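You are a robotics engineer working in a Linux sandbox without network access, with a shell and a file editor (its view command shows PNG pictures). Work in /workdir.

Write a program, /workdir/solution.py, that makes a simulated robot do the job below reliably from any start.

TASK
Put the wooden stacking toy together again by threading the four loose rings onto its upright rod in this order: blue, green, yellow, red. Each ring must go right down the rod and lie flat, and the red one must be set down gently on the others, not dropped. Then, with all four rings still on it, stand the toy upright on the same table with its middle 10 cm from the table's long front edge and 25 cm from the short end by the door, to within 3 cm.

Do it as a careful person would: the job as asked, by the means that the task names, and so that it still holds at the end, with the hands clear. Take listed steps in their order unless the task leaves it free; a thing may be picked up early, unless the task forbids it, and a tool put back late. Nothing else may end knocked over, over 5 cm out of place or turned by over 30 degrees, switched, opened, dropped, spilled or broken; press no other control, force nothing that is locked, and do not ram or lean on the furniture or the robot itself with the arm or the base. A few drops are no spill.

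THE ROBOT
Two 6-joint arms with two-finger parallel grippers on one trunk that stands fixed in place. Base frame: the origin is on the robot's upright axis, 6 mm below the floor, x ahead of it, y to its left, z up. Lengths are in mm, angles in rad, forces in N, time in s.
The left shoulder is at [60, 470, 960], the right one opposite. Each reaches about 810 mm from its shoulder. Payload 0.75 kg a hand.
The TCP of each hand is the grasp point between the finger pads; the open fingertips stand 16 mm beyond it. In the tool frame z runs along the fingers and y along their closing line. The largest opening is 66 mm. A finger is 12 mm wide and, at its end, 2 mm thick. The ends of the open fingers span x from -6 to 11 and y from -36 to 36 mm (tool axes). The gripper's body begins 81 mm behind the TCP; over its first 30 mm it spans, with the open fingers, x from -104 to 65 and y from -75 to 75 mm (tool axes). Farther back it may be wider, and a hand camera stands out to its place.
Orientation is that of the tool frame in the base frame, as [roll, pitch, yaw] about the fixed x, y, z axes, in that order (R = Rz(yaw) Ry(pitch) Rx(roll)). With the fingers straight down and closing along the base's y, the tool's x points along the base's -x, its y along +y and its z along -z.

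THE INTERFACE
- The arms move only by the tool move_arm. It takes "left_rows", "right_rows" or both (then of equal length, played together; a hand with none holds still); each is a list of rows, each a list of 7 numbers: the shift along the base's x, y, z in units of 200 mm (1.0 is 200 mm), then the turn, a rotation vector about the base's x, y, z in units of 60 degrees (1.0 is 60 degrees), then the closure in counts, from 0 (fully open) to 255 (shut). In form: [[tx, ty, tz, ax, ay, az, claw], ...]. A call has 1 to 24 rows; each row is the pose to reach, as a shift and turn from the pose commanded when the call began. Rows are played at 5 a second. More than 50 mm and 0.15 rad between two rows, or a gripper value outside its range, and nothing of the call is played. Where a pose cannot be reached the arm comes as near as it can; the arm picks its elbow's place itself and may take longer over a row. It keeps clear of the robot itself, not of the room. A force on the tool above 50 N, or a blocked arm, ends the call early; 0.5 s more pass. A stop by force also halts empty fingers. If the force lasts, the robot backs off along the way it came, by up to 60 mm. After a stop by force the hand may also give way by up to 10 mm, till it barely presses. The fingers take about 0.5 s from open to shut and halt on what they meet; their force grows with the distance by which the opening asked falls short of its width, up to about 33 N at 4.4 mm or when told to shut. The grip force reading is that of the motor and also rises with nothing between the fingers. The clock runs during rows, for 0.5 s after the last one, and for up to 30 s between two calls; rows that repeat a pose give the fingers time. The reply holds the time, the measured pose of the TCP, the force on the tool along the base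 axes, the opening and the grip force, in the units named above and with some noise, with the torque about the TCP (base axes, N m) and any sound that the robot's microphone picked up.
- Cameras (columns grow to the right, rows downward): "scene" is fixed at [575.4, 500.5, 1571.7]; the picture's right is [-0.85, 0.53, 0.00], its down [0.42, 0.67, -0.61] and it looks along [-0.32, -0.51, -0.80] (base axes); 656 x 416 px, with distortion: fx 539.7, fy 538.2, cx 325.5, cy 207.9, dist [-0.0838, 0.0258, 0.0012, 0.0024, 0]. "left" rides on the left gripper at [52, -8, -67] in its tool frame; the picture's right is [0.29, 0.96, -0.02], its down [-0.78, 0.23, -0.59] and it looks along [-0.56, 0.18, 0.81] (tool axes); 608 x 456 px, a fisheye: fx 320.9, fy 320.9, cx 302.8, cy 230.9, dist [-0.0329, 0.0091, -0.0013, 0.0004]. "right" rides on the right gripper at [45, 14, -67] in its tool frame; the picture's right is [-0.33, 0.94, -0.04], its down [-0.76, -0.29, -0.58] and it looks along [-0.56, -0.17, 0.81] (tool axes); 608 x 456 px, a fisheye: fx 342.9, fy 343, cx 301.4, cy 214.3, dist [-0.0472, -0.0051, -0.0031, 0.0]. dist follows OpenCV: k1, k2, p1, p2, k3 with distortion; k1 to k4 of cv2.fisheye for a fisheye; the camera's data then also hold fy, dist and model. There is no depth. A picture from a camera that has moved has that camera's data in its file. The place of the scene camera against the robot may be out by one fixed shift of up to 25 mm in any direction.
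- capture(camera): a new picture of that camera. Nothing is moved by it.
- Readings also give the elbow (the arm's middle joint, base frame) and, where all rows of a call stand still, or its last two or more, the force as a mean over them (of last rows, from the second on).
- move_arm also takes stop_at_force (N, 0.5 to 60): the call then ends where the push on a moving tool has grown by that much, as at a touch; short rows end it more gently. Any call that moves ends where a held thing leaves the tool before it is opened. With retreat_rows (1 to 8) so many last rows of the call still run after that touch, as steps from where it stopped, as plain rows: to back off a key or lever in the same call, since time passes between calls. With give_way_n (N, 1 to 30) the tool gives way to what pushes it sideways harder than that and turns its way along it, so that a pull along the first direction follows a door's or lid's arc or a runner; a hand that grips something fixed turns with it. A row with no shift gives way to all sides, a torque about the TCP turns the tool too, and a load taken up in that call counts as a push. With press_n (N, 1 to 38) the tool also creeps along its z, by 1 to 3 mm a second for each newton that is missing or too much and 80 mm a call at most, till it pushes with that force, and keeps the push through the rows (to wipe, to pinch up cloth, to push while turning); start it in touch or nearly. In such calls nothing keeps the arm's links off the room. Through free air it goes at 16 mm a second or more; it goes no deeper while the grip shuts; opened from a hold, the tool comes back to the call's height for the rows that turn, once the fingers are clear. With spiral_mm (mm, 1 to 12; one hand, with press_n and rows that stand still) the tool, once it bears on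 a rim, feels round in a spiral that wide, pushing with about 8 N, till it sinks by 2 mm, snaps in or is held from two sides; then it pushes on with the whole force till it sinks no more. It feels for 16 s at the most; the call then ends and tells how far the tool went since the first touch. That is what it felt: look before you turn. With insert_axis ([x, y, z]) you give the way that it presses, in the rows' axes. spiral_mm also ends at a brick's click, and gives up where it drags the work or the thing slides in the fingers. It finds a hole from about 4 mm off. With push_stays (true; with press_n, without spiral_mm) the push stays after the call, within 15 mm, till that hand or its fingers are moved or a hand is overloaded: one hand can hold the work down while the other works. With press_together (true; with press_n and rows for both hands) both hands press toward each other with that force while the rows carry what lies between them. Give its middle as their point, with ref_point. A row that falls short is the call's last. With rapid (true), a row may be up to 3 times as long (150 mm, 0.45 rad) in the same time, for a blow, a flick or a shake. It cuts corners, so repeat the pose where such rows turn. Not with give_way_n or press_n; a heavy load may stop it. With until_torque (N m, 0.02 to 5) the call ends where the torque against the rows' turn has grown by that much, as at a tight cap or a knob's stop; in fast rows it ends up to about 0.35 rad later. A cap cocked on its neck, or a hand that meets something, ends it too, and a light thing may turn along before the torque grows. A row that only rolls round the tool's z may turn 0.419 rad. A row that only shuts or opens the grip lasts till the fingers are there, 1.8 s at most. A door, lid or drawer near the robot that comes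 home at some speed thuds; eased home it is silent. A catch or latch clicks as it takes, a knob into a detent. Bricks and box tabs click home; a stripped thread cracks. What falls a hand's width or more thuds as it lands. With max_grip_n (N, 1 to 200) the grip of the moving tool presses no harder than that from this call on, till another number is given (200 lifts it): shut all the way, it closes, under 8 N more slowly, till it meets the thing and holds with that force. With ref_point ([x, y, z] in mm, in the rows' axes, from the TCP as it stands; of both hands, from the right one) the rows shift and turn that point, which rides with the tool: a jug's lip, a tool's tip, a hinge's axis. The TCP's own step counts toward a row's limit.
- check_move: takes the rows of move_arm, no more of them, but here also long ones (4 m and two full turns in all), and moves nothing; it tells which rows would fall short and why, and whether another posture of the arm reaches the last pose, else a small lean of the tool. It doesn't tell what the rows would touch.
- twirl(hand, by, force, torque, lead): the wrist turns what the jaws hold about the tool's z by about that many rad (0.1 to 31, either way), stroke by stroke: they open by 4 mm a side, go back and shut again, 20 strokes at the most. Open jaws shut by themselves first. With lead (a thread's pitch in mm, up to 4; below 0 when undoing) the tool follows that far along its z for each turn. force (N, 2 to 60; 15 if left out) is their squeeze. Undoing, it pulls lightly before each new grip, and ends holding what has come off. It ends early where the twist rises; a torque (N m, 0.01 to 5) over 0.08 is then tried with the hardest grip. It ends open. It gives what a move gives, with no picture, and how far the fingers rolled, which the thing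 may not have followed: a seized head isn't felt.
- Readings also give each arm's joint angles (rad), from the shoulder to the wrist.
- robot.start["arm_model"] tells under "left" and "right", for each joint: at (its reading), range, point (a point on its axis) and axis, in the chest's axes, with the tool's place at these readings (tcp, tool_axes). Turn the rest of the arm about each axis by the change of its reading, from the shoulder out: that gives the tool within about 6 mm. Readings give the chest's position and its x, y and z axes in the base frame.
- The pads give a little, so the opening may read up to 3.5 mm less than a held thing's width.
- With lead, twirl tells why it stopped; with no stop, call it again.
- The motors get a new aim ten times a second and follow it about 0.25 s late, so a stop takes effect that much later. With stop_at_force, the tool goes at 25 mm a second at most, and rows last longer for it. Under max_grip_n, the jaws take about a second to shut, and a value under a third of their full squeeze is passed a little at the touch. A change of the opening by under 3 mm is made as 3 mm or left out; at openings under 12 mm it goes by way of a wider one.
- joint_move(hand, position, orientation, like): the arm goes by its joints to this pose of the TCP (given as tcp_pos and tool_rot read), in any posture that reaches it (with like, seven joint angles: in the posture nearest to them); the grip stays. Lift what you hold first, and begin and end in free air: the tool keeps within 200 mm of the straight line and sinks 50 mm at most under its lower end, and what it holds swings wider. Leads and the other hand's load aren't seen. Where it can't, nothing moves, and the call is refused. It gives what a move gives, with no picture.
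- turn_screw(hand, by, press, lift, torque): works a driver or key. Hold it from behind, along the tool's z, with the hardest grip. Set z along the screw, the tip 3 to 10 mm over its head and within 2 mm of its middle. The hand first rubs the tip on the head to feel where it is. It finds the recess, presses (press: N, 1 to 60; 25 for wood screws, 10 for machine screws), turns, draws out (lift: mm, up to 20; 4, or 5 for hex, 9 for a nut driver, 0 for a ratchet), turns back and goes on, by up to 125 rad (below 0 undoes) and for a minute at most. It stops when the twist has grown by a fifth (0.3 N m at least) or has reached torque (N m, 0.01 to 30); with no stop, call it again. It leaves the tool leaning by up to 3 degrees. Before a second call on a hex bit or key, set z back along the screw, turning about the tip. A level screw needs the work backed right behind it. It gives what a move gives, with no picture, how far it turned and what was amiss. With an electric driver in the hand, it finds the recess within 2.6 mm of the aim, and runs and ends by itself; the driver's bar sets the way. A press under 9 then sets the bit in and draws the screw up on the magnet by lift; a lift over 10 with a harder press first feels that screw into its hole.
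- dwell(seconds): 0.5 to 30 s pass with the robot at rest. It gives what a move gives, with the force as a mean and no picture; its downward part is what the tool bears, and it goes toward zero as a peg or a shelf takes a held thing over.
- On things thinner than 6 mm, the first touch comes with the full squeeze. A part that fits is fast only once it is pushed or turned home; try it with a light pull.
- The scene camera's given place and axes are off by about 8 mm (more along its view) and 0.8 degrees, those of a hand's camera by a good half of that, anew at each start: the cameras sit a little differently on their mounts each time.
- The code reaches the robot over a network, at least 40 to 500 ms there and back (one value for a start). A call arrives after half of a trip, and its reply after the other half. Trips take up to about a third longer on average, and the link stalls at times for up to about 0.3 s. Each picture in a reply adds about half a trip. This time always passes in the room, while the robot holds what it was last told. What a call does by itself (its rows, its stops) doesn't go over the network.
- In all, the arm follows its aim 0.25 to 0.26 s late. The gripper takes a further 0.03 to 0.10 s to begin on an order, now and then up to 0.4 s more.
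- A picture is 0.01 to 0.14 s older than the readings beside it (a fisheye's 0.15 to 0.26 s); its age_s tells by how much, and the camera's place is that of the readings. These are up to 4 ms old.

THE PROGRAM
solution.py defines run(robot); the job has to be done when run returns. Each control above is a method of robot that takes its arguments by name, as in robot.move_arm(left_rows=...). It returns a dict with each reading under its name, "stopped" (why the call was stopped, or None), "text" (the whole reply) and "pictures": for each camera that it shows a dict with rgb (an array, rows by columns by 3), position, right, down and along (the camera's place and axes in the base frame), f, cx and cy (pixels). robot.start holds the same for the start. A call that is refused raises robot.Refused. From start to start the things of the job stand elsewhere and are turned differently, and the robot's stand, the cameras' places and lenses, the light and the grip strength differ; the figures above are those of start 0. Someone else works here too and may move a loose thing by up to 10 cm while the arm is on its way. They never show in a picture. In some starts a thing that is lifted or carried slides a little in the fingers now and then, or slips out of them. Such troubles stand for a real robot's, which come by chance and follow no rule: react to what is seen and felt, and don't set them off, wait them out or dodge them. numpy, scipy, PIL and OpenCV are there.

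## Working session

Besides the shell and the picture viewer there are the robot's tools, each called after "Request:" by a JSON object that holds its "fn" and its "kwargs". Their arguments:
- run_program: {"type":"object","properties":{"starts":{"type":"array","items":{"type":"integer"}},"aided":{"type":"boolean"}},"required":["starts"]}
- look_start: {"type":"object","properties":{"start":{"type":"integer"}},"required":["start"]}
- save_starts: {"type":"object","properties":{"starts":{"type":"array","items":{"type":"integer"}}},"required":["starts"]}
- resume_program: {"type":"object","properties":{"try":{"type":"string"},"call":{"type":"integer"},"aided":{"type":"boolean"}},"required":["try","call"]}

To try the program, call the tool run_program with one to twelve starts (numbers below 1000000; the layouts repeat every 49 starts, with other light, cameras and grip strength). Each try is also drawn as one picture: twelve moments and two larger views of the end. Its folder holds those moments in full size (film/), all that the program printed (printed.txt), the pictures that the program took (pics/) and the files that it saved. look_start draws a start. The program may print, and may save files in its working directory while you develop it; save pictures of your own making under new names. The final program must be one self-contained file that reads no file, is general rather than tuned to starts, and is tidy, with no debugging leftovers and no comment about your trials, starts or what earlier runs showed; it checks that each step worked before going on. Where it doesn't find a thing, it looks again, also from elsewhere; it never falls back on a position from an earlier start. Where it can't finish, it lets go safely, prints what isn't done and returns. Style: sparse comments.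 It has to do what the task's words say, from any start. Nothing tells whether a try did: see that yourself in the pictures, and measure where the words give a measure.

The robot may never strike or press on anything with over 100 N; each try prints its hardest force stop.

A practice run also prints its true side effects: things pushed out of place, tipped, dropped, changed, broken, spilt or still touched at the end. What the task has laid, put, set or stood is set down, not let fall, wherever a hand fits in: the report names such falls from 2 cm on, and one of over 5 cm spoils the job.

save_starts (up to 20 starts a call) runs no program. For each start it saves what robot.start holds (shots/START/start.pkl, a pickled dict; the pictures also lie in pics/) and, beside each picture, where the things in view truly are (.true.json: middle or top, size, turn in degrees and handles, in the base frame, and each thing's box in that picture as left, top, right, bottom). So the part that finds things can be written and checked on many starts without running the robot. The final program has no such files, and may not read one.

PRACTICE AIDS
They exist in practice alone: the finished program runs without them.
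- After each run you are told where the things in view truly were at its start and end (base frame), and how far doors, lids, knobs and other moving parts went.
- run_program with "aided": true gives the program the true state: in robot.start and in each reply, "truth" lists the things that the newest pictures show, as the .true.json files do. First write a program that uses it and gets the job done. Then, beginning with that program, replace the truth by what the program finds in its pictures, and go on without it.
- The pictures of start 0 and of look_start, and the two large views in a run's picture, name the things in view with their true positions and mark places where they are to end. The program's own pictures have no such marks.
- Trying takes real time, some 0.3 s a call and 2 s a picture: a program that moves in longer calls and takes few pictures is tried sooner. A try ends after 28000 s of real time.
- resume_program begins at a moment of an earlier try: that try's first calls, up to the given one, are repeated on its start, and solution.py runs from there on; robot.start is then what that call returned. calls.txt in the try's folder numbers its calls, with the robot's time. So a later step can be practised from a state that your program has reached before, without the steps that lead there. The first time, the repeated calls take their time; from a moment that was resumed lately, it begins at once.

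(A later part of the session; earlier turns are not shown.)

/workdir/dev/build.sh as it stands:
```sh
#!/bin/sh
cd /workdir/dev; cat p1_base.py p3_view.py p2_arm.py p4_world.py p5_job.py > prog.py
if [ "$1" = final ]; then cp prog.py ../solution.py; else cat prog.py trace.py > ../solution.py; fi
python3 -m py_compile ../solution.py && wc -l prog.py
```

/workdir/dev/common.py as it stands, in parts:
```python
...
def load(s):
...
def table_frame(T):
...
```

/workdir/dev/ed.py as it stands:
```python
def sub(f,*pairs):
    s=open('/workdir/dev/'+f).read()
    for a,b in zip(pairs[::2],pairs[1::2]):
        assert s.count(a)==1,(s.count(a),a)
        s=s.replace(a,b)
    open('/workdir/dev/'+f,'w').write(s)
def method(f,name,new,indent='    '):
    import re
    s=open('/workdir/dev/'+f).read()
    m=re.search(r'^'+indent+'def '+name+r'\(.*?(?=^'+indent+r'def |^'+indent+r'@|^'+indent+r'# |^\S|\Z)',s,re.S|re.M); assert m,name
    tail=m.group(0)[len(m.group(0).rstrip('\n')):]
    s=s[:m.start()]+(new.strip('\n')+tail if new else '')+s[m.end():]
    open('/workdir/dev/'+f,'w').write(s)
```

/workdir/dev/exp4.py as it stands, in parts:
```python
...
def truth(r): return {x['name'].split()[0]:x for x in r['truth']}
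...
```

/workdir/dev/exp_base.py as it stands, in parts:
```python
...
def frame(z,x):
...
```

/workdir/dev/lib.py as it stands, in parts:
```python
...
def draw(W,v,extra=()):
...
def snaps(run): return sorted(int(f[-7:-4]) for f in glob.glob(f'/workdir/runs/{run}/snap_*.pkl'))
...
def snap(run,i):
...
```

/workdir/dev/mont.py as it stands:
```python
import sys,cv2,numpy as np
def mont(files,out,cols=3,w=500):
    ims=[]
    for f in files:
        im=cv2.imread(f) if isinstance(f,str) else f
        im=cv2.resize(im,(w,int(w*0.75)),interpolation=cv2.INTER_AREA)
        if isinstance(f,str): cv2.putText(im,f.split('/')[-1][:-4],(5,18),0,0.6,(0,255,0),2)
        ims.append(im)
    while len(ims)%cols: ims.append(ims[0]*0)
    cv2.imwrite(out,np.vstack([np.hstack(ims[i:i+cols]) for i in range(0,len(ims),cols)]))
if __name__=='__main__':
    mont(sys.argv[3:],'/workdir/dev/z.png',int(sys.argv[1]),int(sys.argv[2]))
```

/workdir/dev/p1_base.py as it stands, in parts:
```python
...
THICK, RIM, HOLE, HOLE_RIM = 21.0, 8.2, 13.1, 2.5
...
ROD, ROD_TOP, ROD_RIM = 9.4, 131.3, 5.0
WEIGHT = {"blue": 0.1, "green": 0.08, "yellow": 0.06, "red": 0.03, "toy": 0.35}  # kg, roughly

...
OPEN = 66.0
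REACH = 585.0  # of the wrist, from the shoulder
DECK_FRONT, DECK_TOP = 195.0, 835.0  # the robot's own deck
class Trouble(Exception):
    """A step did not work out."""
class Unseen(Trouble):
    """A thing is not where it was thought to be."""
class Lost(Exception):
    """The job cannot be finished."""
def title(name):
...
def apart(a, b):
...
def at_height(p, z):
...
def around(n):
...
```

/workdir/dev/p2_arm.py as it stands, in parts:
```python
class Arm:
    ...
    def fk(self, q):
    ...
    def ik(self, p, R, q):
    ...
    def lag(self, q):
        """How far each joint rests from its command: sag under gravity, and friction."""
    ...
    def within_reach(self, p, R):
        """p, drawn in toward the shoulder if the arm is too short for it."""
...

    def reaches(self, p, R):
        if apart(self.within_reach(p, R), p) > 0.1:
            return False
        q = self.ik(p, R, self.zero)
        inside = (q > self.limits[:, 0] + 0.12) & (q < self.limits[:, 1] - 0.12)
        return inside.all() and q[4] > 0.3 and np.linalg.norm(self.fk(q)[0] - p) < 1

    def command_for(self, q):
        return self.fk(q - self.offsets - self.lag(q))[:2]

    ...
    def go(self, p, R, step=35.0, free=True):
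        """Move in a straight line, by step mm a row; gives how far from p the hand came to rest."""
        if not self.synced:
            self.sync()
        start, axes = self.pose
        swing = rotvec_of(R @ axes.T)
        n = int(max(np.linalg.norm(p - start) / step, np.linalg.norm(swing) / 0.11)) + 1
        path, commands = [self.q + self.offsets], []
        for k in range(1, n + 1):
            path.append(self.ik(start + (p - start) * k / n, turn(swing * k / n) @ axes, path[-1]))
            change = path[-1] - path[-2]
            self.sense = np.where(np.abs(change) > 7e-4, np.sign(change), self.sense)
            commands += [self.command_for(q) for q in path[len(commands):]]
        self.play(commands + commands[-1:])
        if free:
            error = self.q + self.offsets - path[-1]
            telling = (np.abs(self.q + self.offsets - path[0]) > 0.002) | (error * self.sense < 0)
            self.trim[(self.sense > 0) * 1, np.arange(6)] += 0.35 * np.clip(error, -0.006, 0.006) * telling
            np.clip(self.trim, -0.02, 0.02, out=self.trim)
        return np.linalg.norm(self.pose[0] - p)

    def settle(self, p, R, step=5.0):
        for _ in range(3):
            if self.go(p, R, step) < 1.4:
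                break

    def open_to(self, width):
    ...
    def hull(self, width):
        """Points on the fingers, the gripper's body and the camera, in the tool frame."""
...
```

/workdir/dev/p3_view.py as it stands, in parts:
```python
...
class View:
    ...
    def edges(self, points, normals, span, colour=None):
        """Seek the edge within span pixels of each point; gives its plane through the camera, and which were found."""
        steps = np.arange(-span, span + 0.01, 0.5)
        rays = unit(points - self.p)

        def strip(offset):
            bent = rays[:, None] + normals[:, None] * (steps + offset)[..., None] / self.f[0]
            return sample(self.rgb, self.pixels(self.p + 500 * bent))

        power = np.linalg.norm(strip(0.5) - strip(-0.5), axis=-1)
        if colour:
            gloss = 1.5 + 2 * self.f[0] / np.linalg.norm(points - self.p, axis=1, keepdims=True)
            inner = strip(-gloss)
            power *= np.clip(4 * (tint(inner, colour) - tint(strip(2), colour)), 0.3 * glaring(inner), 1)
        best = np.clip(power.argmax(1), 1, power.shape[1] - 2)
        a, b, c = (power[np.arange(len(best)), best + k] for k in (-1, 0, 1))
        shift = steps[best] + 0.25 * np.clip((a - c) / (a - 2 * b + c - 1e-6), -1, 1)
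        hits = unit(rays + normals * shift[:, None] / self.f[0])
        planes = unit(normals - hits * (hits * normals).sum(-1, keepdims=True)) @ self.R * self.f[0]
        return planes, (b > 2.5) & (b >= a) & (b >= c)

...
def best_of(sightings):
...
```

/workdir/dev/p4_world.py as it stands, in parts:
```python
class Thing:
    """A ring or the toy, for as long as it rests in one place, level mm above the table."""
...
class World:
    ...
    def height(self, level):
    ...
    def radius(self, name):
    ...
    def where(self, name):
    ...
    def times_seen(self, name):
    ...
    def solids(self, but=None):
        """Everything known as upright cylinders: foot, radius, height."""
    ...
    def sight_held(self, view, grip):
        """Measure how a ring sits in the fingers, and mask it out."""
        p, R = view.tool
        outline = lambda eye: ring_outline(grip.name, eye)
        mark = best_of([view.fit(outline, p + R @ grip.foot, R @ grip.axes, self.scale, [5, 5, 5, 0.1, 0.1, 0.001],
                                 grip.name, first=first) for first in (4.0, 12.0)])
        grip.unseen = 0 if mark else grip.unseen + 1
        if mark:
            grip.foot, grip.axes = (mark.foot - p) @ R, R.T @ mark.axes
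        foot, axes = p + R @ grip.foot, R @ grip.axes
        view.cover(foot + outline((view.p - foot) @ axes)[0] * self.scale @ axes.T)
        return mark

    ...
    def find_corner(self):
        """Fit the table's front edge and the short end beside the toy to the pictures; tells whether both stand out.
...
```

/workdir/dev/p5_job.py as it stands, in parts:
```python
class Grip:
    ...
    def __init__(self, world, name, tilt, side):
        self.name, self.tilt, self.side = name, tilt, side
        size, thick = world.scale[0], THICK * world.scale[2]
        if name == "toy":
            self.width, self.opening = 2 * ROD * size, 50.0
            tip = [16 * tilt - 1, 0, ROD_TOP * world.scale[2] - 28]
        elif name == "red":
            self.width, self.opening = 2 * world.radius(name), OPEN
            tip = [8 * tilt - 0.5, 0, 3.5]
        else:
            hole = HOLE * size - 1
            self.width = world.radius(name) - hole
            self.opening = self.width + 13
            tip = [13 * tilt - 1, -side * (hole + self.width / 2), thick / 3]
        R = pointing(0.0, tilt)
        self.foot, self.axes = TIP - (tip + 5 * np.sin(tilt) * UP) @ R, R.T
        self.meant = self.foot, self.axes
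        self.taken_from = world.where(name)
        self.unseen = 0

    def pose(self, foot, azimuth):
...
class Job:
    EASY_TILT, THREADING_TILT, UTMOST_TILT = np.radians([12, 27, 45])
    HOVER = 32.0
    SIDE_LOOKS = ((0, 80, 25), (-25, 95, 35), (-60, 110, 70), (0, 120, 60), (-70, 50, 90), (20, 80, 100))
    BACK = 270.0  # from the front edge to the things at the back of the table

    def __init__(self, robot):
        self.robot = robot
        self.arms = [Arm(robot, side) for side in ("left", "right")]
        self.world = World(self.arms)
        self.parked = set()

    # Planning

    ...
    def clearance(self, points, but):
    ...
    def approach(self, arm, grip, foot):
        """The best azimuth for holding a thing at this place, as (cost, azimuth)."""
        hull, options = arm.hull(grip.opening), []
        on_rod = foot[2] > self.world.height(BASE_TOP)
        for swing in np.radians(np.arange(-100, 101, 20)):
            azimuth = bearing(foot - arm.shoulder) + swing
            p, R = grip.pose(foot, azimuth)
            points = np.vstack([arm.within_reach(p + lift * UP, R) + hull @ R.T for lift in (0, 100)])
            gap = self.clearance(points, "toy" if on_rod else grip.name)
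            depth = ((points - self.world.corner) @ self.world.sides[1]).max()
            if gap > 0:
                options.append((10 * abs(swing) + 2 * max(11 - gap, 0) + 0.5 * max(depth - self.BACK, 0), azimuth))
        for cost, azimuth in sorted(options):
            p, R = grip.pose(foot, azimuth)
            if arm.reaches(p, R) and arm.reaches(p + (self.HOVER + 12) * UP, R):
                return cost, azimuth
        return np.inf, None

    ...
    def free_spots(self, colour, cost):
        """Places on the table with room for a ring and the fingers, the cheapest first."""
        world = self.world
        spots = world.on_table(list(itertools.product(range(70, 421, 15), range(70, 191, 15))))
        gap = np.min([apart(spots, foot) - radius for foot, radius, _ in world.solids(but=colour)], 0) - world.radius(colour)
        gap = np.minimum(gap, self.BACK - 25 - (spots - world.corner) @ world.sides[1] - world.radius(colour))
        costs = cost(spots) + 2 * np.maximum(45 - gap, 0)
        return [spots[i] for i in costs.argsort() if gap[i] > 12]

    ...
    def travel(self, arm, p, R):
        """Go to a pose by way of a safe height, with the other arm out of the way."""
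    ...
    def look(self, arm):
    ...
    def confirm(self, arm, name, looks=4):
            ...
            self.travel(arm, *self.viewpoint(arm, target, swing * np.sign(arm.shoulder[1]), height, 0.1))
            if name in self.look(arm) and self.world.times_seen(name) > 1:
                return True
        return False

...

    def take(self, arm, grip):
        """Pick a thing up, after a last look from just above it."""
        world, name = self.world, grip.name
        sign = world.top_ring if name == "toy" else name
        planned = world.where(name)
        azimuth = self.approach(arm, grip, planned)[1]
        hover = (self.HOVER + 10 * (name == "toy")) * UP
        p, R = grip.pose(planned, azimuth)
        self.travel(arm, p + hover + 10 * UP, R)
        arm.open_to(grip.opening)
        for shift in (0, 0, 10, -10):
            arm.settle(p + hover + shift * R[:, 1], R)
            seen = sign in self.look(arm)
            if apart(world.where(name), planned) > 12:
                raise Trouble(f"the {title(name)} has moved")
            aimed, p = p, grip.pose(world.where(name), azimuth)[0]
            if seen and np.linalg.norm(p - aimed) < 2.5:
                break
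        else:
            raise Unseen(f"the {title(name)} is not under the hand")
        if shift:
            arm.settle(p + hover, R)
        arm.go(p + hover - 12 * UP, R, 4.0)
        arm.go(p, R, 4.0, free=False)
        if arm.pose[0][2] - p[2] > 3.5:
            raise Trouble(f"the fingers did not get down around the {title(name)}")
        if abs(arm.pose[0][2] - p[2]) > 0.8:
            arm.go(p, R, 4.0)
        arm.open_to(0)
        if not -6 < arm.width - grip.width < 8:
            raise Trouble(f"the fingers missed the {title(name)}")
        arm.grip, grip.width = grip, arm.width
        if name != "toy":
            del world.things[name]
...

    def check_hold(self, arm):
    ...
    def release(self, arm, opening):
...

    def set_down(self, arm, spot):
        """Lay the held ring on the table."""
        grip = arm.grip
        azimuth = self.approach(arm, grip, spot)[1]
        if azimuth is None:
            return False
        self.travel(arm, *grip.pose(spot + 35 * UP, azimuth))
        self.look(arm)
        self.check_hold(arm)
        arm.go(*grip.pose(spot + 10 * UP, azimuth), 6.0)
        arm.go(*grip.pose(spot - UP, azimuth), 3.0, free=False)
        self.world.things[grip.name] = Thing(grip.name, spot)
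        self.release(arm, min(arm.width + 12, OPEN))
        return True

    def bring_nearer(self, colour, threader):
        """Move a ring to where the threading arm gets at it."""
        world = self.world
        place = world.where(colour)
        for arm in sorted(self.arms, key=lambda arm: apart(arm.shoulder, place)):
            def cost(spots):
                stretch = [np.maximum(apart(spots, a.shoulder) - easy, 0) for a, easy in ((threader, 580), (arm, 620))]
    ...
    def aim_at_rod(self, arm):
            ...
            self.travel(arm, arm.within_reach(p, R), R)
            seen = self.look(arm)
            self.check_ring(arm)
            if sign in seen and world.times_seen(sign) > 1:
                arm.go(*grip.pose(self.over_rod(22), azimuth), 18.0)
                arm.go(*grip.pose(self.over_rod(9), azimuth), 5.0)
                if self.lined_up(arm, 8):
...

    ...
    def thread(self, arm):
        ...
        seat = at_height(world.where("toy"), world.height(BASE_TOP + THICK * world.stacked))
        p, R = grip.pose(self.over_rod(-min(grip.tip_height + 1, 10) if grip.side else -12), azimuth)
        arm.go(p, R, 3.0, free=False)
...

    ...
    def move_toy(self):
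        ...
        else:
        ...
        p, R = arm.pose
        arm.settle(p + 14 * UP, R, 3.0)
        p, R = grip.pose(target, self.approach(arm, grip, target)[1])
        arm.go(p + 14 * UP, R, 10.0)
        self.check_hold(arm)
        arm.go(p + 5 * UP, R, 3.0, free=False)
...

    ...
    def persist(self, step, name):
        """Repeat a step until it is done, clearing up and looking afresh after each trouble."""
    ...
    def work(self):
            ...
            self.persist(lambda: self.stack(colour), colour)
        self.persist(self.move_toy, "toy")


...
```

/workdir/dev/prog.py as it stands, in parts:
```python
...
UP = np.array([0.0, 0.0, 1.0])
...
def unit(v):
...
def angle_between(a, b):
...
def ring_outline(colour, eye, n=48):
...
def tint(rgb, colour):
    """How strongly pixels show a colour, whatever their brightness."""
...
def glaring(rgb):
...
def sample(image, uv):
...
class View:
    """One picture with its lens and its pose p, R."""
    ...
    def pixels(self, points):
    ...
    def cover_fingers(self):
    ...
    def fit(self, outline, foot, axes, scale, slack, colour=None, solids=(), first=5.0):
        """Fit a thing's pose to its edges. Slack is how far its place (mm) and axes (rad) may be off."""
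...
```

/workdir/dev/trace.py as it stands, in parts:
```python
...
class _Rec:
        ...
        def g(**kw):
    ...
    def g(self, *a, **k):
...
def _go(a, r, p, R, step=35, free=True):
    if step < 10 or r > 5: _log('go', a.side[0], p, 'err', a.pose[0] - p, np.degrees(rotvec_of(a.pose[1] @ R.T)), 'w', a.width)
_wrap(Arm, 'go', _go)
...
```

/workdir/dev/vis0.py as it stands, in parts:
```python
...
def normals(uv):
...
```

View /workdir/dev/z.png

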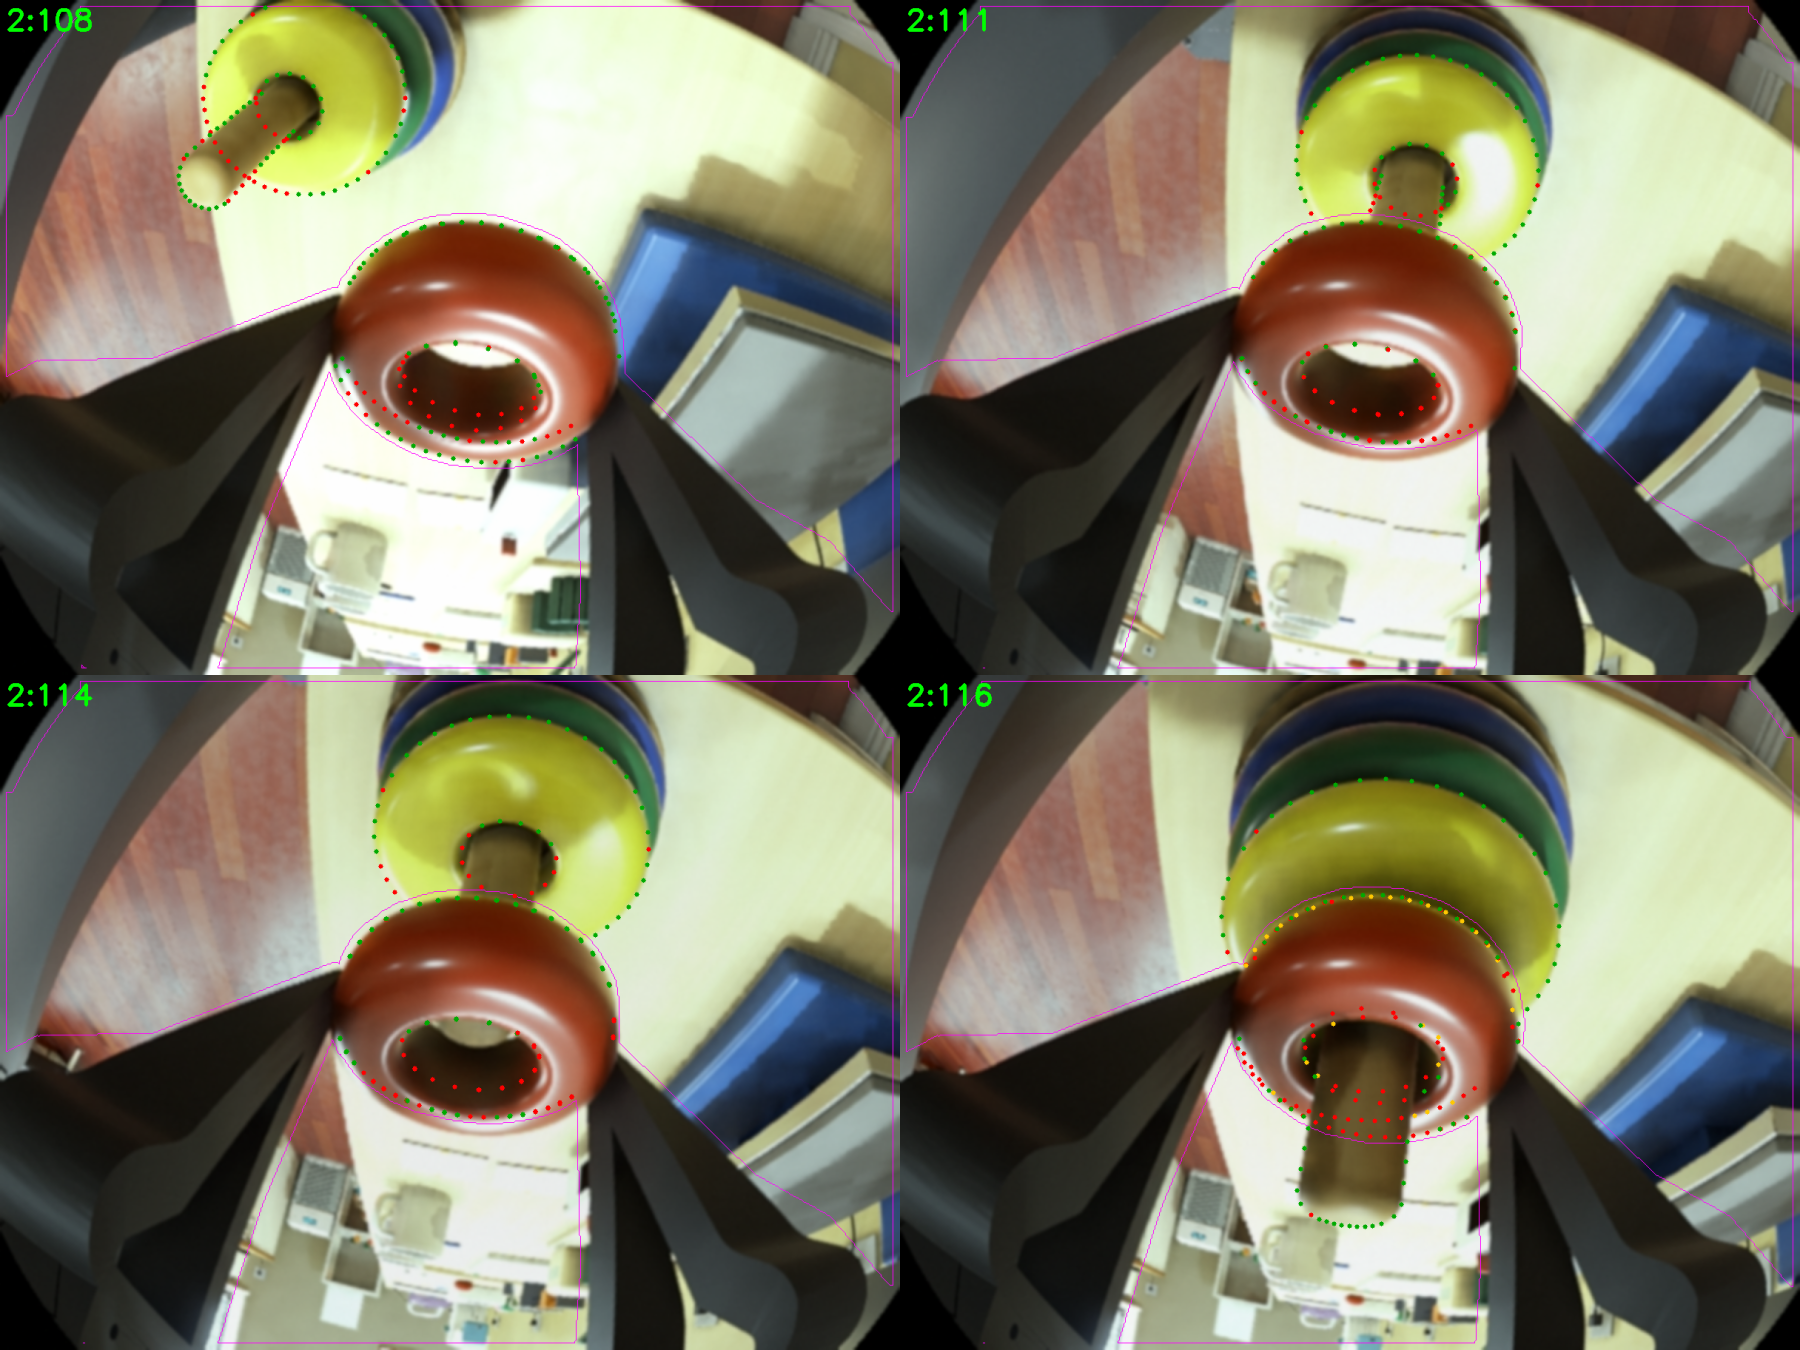

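```bash
cd /workdir/dev && cat > t11.py <<'E'
from lib import *
import collections
MODE=sys.argv[1]
def edges(self, points, normals, span, colour=None):
    steps = np.arange(-span, span + 0.01, 0.5)
    rays = unit(points - self.p)
    def strip(offset):
        bent = rays[:, None] + normals[:, None] * (steps + offset)[..., None] / self.f[0]
        return sample(self.rgb, self.pixels(self.p + 500 * bent))
    power = np.linalg.norm(strip(0.5) - strip(-0.5), axis=-1)
    if colour:
        gloss = 1.5 + 2 * self.f[0] / np.linalg.norm(points - self.p, axis=1, keepdims=True)
        T=lambda o: tint(strip(o),colour)
        if MODE=='0': d=T(-gloss)-T(2)
        if MODE=='1': d=np.maximum(T(-gloss),T(-2))-T(2)
        if MODE=='2': d=np.maximum(T(-gloss),T(-2))-np.maximum(T(2),T(1+gloss/2))
        if MODE=='3': d=np.max([T(-gloss),T(-2),T(-1.6*gloss)],0)-np.maximum(T(2),T(1+gloss/2))
        power *= np.clip(4*d, 0.3 * glaring(strip(-gloss)), 1)
    best = np.clip(power.argmax(1), 1, power.shape[1] - 2)
    a, b, c = (power[np.arange(len(best)), best + k] for k in (-1, 0, 1))
    shift = steps[best] + 0.25 * np.clip((a - c) / (a - 2 * b + c - 1e-6), -1, 1)
    hits = unit(rays + normals * shift[:, None] / self.f[0])
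    planes = unit(normals - hits * (hits * normals).sum(-1, keepdims=True)) @ self.R * self.f[0]
    return planes, (b > 2.5) & (b >= a) & (b >= c)
if MODE!='x': View.edges=edges
res=collections.defaultdict(list)
for d in sorted(sum((glob.glob(f'/workdir/runs/{r}_start*') for r in sys.argv[2:]),[])):
    run=d.split('/')[-1]
    for i in snaps(run):
        if not pickle.load(open(f'{d}/snap_{i:03d}.pkl','rb'))['grip']: continue
        W,v=snap(run,i); g=v.arm.grip
        if g.name=='toy' or g.name not in v.truth: continue
        t=v.truth[g.name]
        if g.name=='red' and t['centre'][2]<W.height(120): continue
        v.cover_fingers(); p,R=v.tool; g.foot,g.axes=g.meant; o=[]
        for first in (4.,12.):
            m=view=v.fit(lambda eye: ring_outline(g.name, eye), p + R @ g.foot, R @ g.axes, W.scale, [5, 5, 5, 0.1, 0.1, 0.001], g.name, first=first)
            o+= [m.matched, abs(np.degrees(angle_between(m.axes[:,2],UP))-t['tilt'])]
        res[g.name].append(o)
for n,r in res.items():
    r=np.array(r); print(MODE,n,len(r),'matched',np.percentile(r[:,[0,2]],[0,10,50],axis=0).T.ravel(),'tilt err',np.percentile(r[:,[1,3]],[50,90,100],axis=0).T.ravel())
E
(for m in 0 1; do python3 t11.py $m 011; done > o1.txt 2>&1 & for m in 2 3; do python3 t11.py $m 011; done > o2.txt 2>&1; wait); cat o1.txt o2.txt
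```

```text
0 blue 41 matched [0.64 0.87 0.94 0.5  0.69 0.93] tilt err [ 0.34  0.69  4.51  0.35  0.92 11.98]
0 green 38 matched [0.84 0.87 0.93 0.85 0.86 0.93] tilt err [0.51 0.91 1.32 0.52 0.89 1.31]
0 yellow 42 matched [0.59 0.87 0.95 0.63 0.87 0.95] tilt err [0.41 0.79 7.85 0.41 0.82 6.43]
0 red 33 matched [0.59 0.74 0.8  0.47 0.54 0.75] tilt err [ 0.56  1.19  2.24  1.1   7.52 14.29]
1 blue 41 matched [0.64 0.88 0.95 0.48 0.74 0.95] tilt err [ 0.35  0.69  4.47  0.35  0.81 11.66]
1 green 38 matched [0.86 0.89 0.94 0.85 0.88 0.95] tilt err [0.52 0.9  1.33 0.54 0.87 1.33]
1 yellow 42 matched [0.55 0.9  0.96 0.63 0.88 0.95] tilt err [0.44 0.8  8.06 0.44 0.88 6.42]
1 red 33 matched [0.68 0.77 0.8  0.56 0.63 0.8 ] tilt err [ 0.39  1.16  1.76  0.52  5.91 13.1 ]
2 blue 41 matched [0.66 0.82 0.93 0.49 0.61 0.93] tilt err [ 0.36  0.75  4.32  0.36  4.04 10.5 ]
2 green 38 matched [0.86 0.89 0.95 0.86 0.88 0.94] tilt err [0.56 0.89 1.33 0.53 0.88 1.32]
2 yellow 42 matched [0.59 0.88 0.95 0.63 0.88 0.95] tilt err [0.41 0.83 8.   0.4  0.87 6.38]
2 red 33 matched [0.64 0.75 0.8  0.47 0.58 0.8 ] tilt err [ 0.36  1.23  1.67  0.57  6.08 12.36]
3 blue 41 matched [0.66 0.82 0.95 0.49 0.76 0.93] tilt err [0.38 0.82 3.63 0.36 1.57 8.42]
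3 green 38 matched [0.88 0.89 0.95 0.86 0.89 0.95] tilt err [0.63 0.85 1.33 0.59 0.84 1.34]
3 yellow 42 matched [0.87 0.89 0.95 0.78 0.88 0.95] tilt err [0.43 0.76 1.23 0.45 0.91 4.23]
3 red 33 matched [0.64 0.72 0.79 0.49 0.61 0.8 ] tilt err [ 0.39  1.11  1.44  0.56  6.04 12.12]
```

```bash
cd /workdir/dev && cat > a11.py <<'E'
from lib import *
import collections
D=collections.defaultdict(list)
for d in sorted(glob.glob('/workdir/runs/011_start*')):
    s=int(d.split('start')[-1]); T=dict(load(s)[1])
    for f in sorted(glob.glob(d+'/call_*.pkl')):
        n,kw,r=pickle.load(open(f,'rb'))
        if r['pictures']: T={**{t['name']:t for t in r.get('truth') or []},**T}
    c,u,v,z=table_frame(T)
    for n,t in T.items():
        if 'centre' in t:
            p=np.array(t['centre']); D[n].append([(p[:2]-c)@u+27,(p[:2]-c)@v+27,p[2]-z,*t.get('size',[0,0,0])])
for n,r in D.items():
    r=np.array(r)
    if r[:,0].min()<900 and abs(r[:,1]).min()<600: print(n,len(r),r.min(0).round(),r.max(0).round())
W,v=snap('011_start2',100); T=load(2)[1]; c,u,w,z=table_frame(T); ims=[]
for i in (snaps('011_start2')[1],snaps('011_start2')[4],100,108):
    W,v=snap('011_start2',i); v.marks={}
    P=[np.array([np.r_[c+u*(a-27)+w*(b-27),z+h] for a in range(0,500,10)]) for b,h in ((250,0),(270,100),(270,160))]
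    ims.append(draw(W,v,P))
mont(ims,'z.png',2,800)
E
python3 a11.py
```

```text
blue ring 12 [186.  53.  10. 105. 100.  21.] [202.  63.  11. 112. 106.  22.]
stacking rings 12 [ 48.  60.  65. 111. 111. 131.] [ 75.  96.  70. 119. 119. 139.]
green ring 12 [288.  49.  10.  92.  88.  21.] [313.  68.  11.  98.  94.  22.]
yellow ring 12 [395.  43.  10.  80.  76.  21.] [438. 105.  11.  85.  81.  22.]
red ring 12 [227. 152.  10.  56.  53.  21.] [274. 178.  11.  59.  56.  22.]
heat press power switch 12 [409. 246.  77.   0.   0.   0.] [443. 268.  83.   0.   0.   0.]
heat press platen 12 [251. 435. 264.   0.   0.   0.] [274. 469. 282.   0.   0.   0.]
taped coaster 12 [535.  90.   2.  92.  92.   4.] [608. 265.   2.  98.  98.   4.]
heat press 12 [275. 414.  77. 339. 378. 155.] [299. 446.  83. 361. 402. 165.]
vinyl roll 6 [ 152.  152. -380.   50.   50.  295.] [ 362.  266. -368.   54.   54.  315.]
wrapped mug 12 [644.  67.  46. 114.  77.  93.] [773. 161.  50. 121.  83.  99.]
mug press left jaw 3 [673. 411.  57.   0.   0.   0.] [710. 427.  59.   0.   0.   0.]
dial 3 [ 44. 531.  47.   0.   0.   0.] [ 64. 650.  49.   0.   0.   0.]
press timer 3 [ 44. 531.  17.  60.  60.  34.] [ 64. 650.  18.  63.  63.  35.]
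```

View /workdir/dev/z.png

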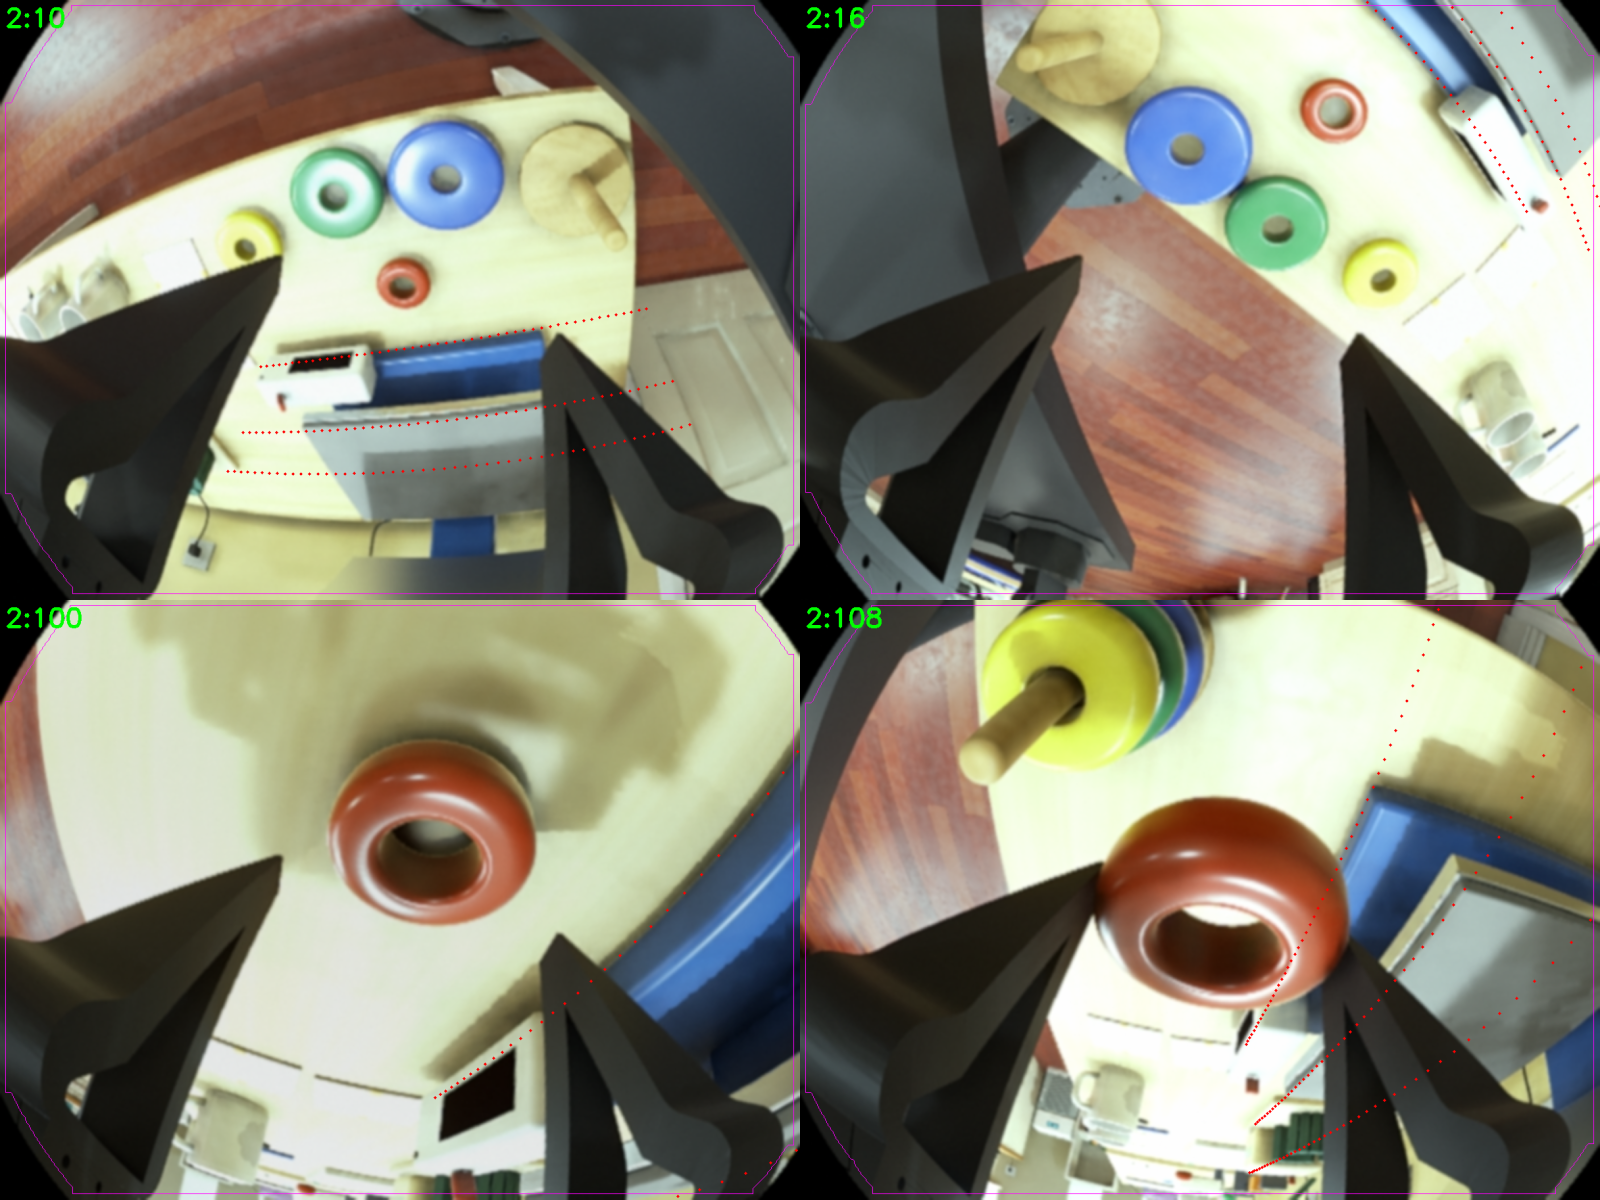

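```bash
cd /workdir/dev && cat > e4.py <<'E'
from ed import *
sub('p3_view.py',
'''            inner = strip(-gloss)
            power *= np.clip(4 * (tint(inner, colour) - tint(strip(2), colour)), 0.3 * glaring(inner), 1)
''','''            inner, outer = (np.max([tint(strip(offset), colour) for offset in offsets], 0)
                            for offsets in ((-2, -gloss, -1.6 * gloss), (2, 1 + gloss / 2)))
            power *= np.clip(4 * (inner - outer), 0.3 * glaring(strip(-gloss)), 1)
''')
sub('p4_world.py',
'''        mark = best_of([view.fit(outline, p + R @ grip.foot, R @ grip.axes, self.scale, [5, 5, 5, 0.1, 0.1, 0.001],
                                 grip.name, first=first) for first in (4.0, 12.0)])
''','''        last, mark = (grip.foot, grip.axes), None
        for (foot, axes), first in ((last, 3.5), (grip.meant, 4.0), (last, 7.0), (last, 13.0)):
            new = view.fit(outline, p + R @ foot, R @ axes, self.scale, [5, 5, 5, 0.1, 0.1, 0.001], grip.name,
                           self.solids(), first)
            if new.usable and (not mark or new.matched > mark.matched + 0.08):
                mark = new
''')
sub('p1_base.py','"toy": 0.35','"toy": 0.45','REACH = 585.0','REACH = 592.0')
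method('p2_arm.py','reaches','''
    def reaches(self, p, R):
        if apart(self.within_reach(p, R), p) > 0.1:
            return False
        q = self.ik(p, R, self.zero)
        margin = 0.035 + np.abs(self.offsets)
        inside = (q > self.limits[:, 0] + margin) & (q < self.limits[:, 1] - margin)
        return inside.all() and q[4] > 0.3 and np.linalg.norm(self.fk(q)[0] - p) < 1
''')
sub('p2_arm.py','''by step mm a row; gives how far from p the hand came to rest."""''','''by step mm a row. Moves through free air also teach the joints' lag."""''',
'''        return np.linalg.norm(self.pose[0] - p)
''','',
'''            if self.go(p, R, step) < 1.4:
''','''            self.go(p, R, step)
            if np.linalg.norm((self.pose[0] - p) * [1, 1, 0.5]) < 1.6:
''')
sub('p5_job.py',
'''            hole = HOLE * size - 1
''','''            hole = HOLE * size - 3
''',
'''-side * (hole + self.width / 2), thick / 3]
''','''-side * (hole + self.width / 2), 0.4 * thick]
''',
'''        self.meant = self.foot, self.axes
''','''        self.meant = self.foot, self.axes
        depth = 28 if name == "toy" else thick - tip[2]
        self.entry = np.array([-tip[0], 0, depth + 6]) @ R
''',
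'''    BACK = 270.0  # from the front edge to the things at the back of the table
''','''    FREE_STRIP, CLUTTER = 228.0, 95.0  # depth of the table's clear front part; height of what stands behind it
''',
'''        self.parked = set()
''','''        self.parked = set()
        self.blocked = []  # places and azimuths at which the fingers did not get down
''',
'''            depth = ((points - self.world.corner) @ self.world.sides[1]).max()
            if gap > 0:
                options.append((10 * abs(swing) + 2 * max(11 - gap, 0) + 0.5 * max(depth - self.BACK, 0), azimuth))
''','''            low = points[points[:, 2] < self.world.height(self.CLUTTER)]
            beyond = np.max((low - self.world.corner) @ self.world.sides[1] - self.FREE_STRIP, initial=0)
            failures = sum(apart(at, foot) < 30 and abs(tried - azimuth) < 0.2 for at, tried in self.blocked)
            if gap > 0:
                options.append((10 * abs(swing) + 2 * max(11 - gap, 0) + 0.3 * beyond + 3 * failures ** 2, azimuth))
''',
'''self.BACK - 25 - (spots''','''self.FREE_STRIP + 10 - (spots''',
'''-min(grip.tip_height + 1, 10) if''','''-np.clip(grip.tip_height - 1, 7, 10) if''',
'''        arm.settle(p + 14 * UP, R, 3.0)
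''','''        arm.go(p + 15 * UP, R, 3.0, free=False)
''',
'''        arm.go(p + 14 * UP, R, 10.0)
''','''        arm.go(p + 15 * UP, R, 10.0, free=False)
''',
'''            if name in self.look(arm) and self.world.times_seen(name) > 1:
                return True
''','''            seen = self.look(arm)
            on_rod = name != self.world.top_ring or self.world.times_seen("toy")
            if name in seen and self.world.times_seen(name) > 1 and on_rod:
                return True
''',
'''        self.persist(self.move_toy, "toy")
''','''        if not self.world.find_corner():
            raise Lost("the table's edges were not seen")
        self.persist(self.move_toy, "toy")
''')
method('p5_job.py','take','''
    def take(self, arm, grip):
        """Grip a thing, after a last look from just above it, and lift it if it is a ring."""
        world, name = self.world, grip.name
        sign = world.top_ring if name == "toy" else name
        planned = world.where(name)
        azimuth = self.approach(arm, grip, planned)[1]
        p, R = grip.pose(planned, azimuth)
        entry = R @ grip.entry
        self.travel(arm, arm.within_reach(p + entry + 24 * UP, R), R)
        arm.open_to(grip.opening)
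        for shift in (0, 10, -10):
            arm.go(p + entry + 14 * UP + shift * R[:, 1], R, 5.0)
            if sign in self.look(arm):
                break
        else:
            raise Unseen(f"the {title(name)} is not under the hand")
        if apart(world.where(name), planned) > 12:
            raise Trouble(f"the {title(name)} has moved")
        p = grip.pose(world.where(name), azimuth)[0]
        arm.settle(p + entry, R, 4.0)
        arm.go(p, R, 4.0, free=False)
        if arm.pose[0][2] - p[2] > 4:
            self.blocked.append((planned, azimuth))
            raise Trouble(f"the fingers did not get down around the {title(name)}")
        arm.open_to(0)
        if not -7 < arm.width - grip.width < 7:
            raise Trouble(f"the fingers missed the {title(name)}")
        arm.grip, grip.width = grip, arm.width
        if name != "toy":
            del world.things[name]
            arm.go(p + self.HOVER * UP, R, 8.0)
''')
method('p5_job.py','set_down','''
    def set_down(self, arm, spot):
        """Lay the held ring on the table, with the hand tilted as it was when it took the ring."""
        grip, level = arm.grip, copy.copy(arm.grip)
        level.foot, level.axes = grip.meant
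        azimuth = self.approach(arm, level, spot)[1]
        if azimuth is None:
            return False
        p, R = level.pose(spot, azimuth)
        if not self.way_is_clear(arm, p + self.HOVER * UP, R):
            self.travel(arm, p + self.HOVER * UP, R)
        arm.go(p + self.HOVER * UP, R, 15.0)
        self.look(arm)
        self.check_hold(arm)
        droop = max(spot[2] - p[2] - (self.load(arm) @ R[2]).min(), 0)
        arm.go(p + (droop + 8) * UP, R, 6.0)
        arm.go(p + (0.6 * droop - 1) * UP, R, 3.0, free=False)
        self.world.things[grip.name] = Thing(grip.name, spot)
        self.release(arm, min(arm.width + 12, OPEN))
        return True
''')
method('p5_job.py','cruise','''
    def load(self, arm):
        """Points on the underside of what the hand holds, in the tool frame."""
        if not arm.grip:
            return np.empty((0, 3))
        return arm.grip.foot + (self.world.radius(arm.grip.name) - RIM / 2) * around(12) @ arm.grip.axes.T

    def way_is_clear(self, arm, p, R):
        """Whether the straight way to a pose passes everything, over the table's front part."""
        start, axes = arm.pose
        points = np.vstack([arm.hull(arm.width), self.load(arm)])
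        swept = np.linspace(start + points @ axes.T, p + points @ R.T, 12)
        low = swept[swept[..., 2] < self.world.height(self.CLUTTER)]
        beyond = ((low - self.world.corner) @ self.world.sides[1] > self.FREE_STRIP).any()
        return self.clearance(swept, None) > 6 and not beyond

    def cruise(self, arm, p, R):
        """The pose above p in which the hand and its load pass over the rod."""
        lowest = (np.vstack([arm.hull(OPEN), self.load(arm)]) @ R[2]).min()
        return arm.within_reach(at_height(p, max(p[2], self.world.height(ROD_TOP) + 22 - lowest)), R), R
''')
sub('p5_job.py','HOVER = 32.0','HOVER = 38.0','(self.HOVER + 12) * UP','self.HOVER * UP')
sub('trace.py',"if step < 10 or r > 5:","if step < 10 or np.linalg.norm(a.pose[0] - p) > 5:")
E
python3 e4.py && ./build.sh && cat > score.py <<'E'
# score.py NNN : goal error from the last true places (aided runs)
from common import *
import sys,re
np.set_printoptions(precision=0,suppress=True)
for d in sorted(glob.glob(f'/workdir/runs/{sys.argv[1]}_start*'),key=lambda d:int(d.split('start')[-1])):
    s=int(d.split('start')[-1]); T=dict(load(s%49)[1])
    for f in sorted(glob.glob(d+'/call_*.pkl')):
        n,kw,r=pickle.load(open(f,'rb'))
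        if r['pictures']: T.update({t['name']:t for t in r.get('truth') or []})
    c,u,v,z=table_frame(T); p=np.array(T['stacking rings']['centre'][:2])-c; k=25*T['press table']['size'][0]/1545
    print(s,np.array([p@u+k-250,p@v+k-100]),end='; ')
print()
E
```

```text
1252 prog.py
```

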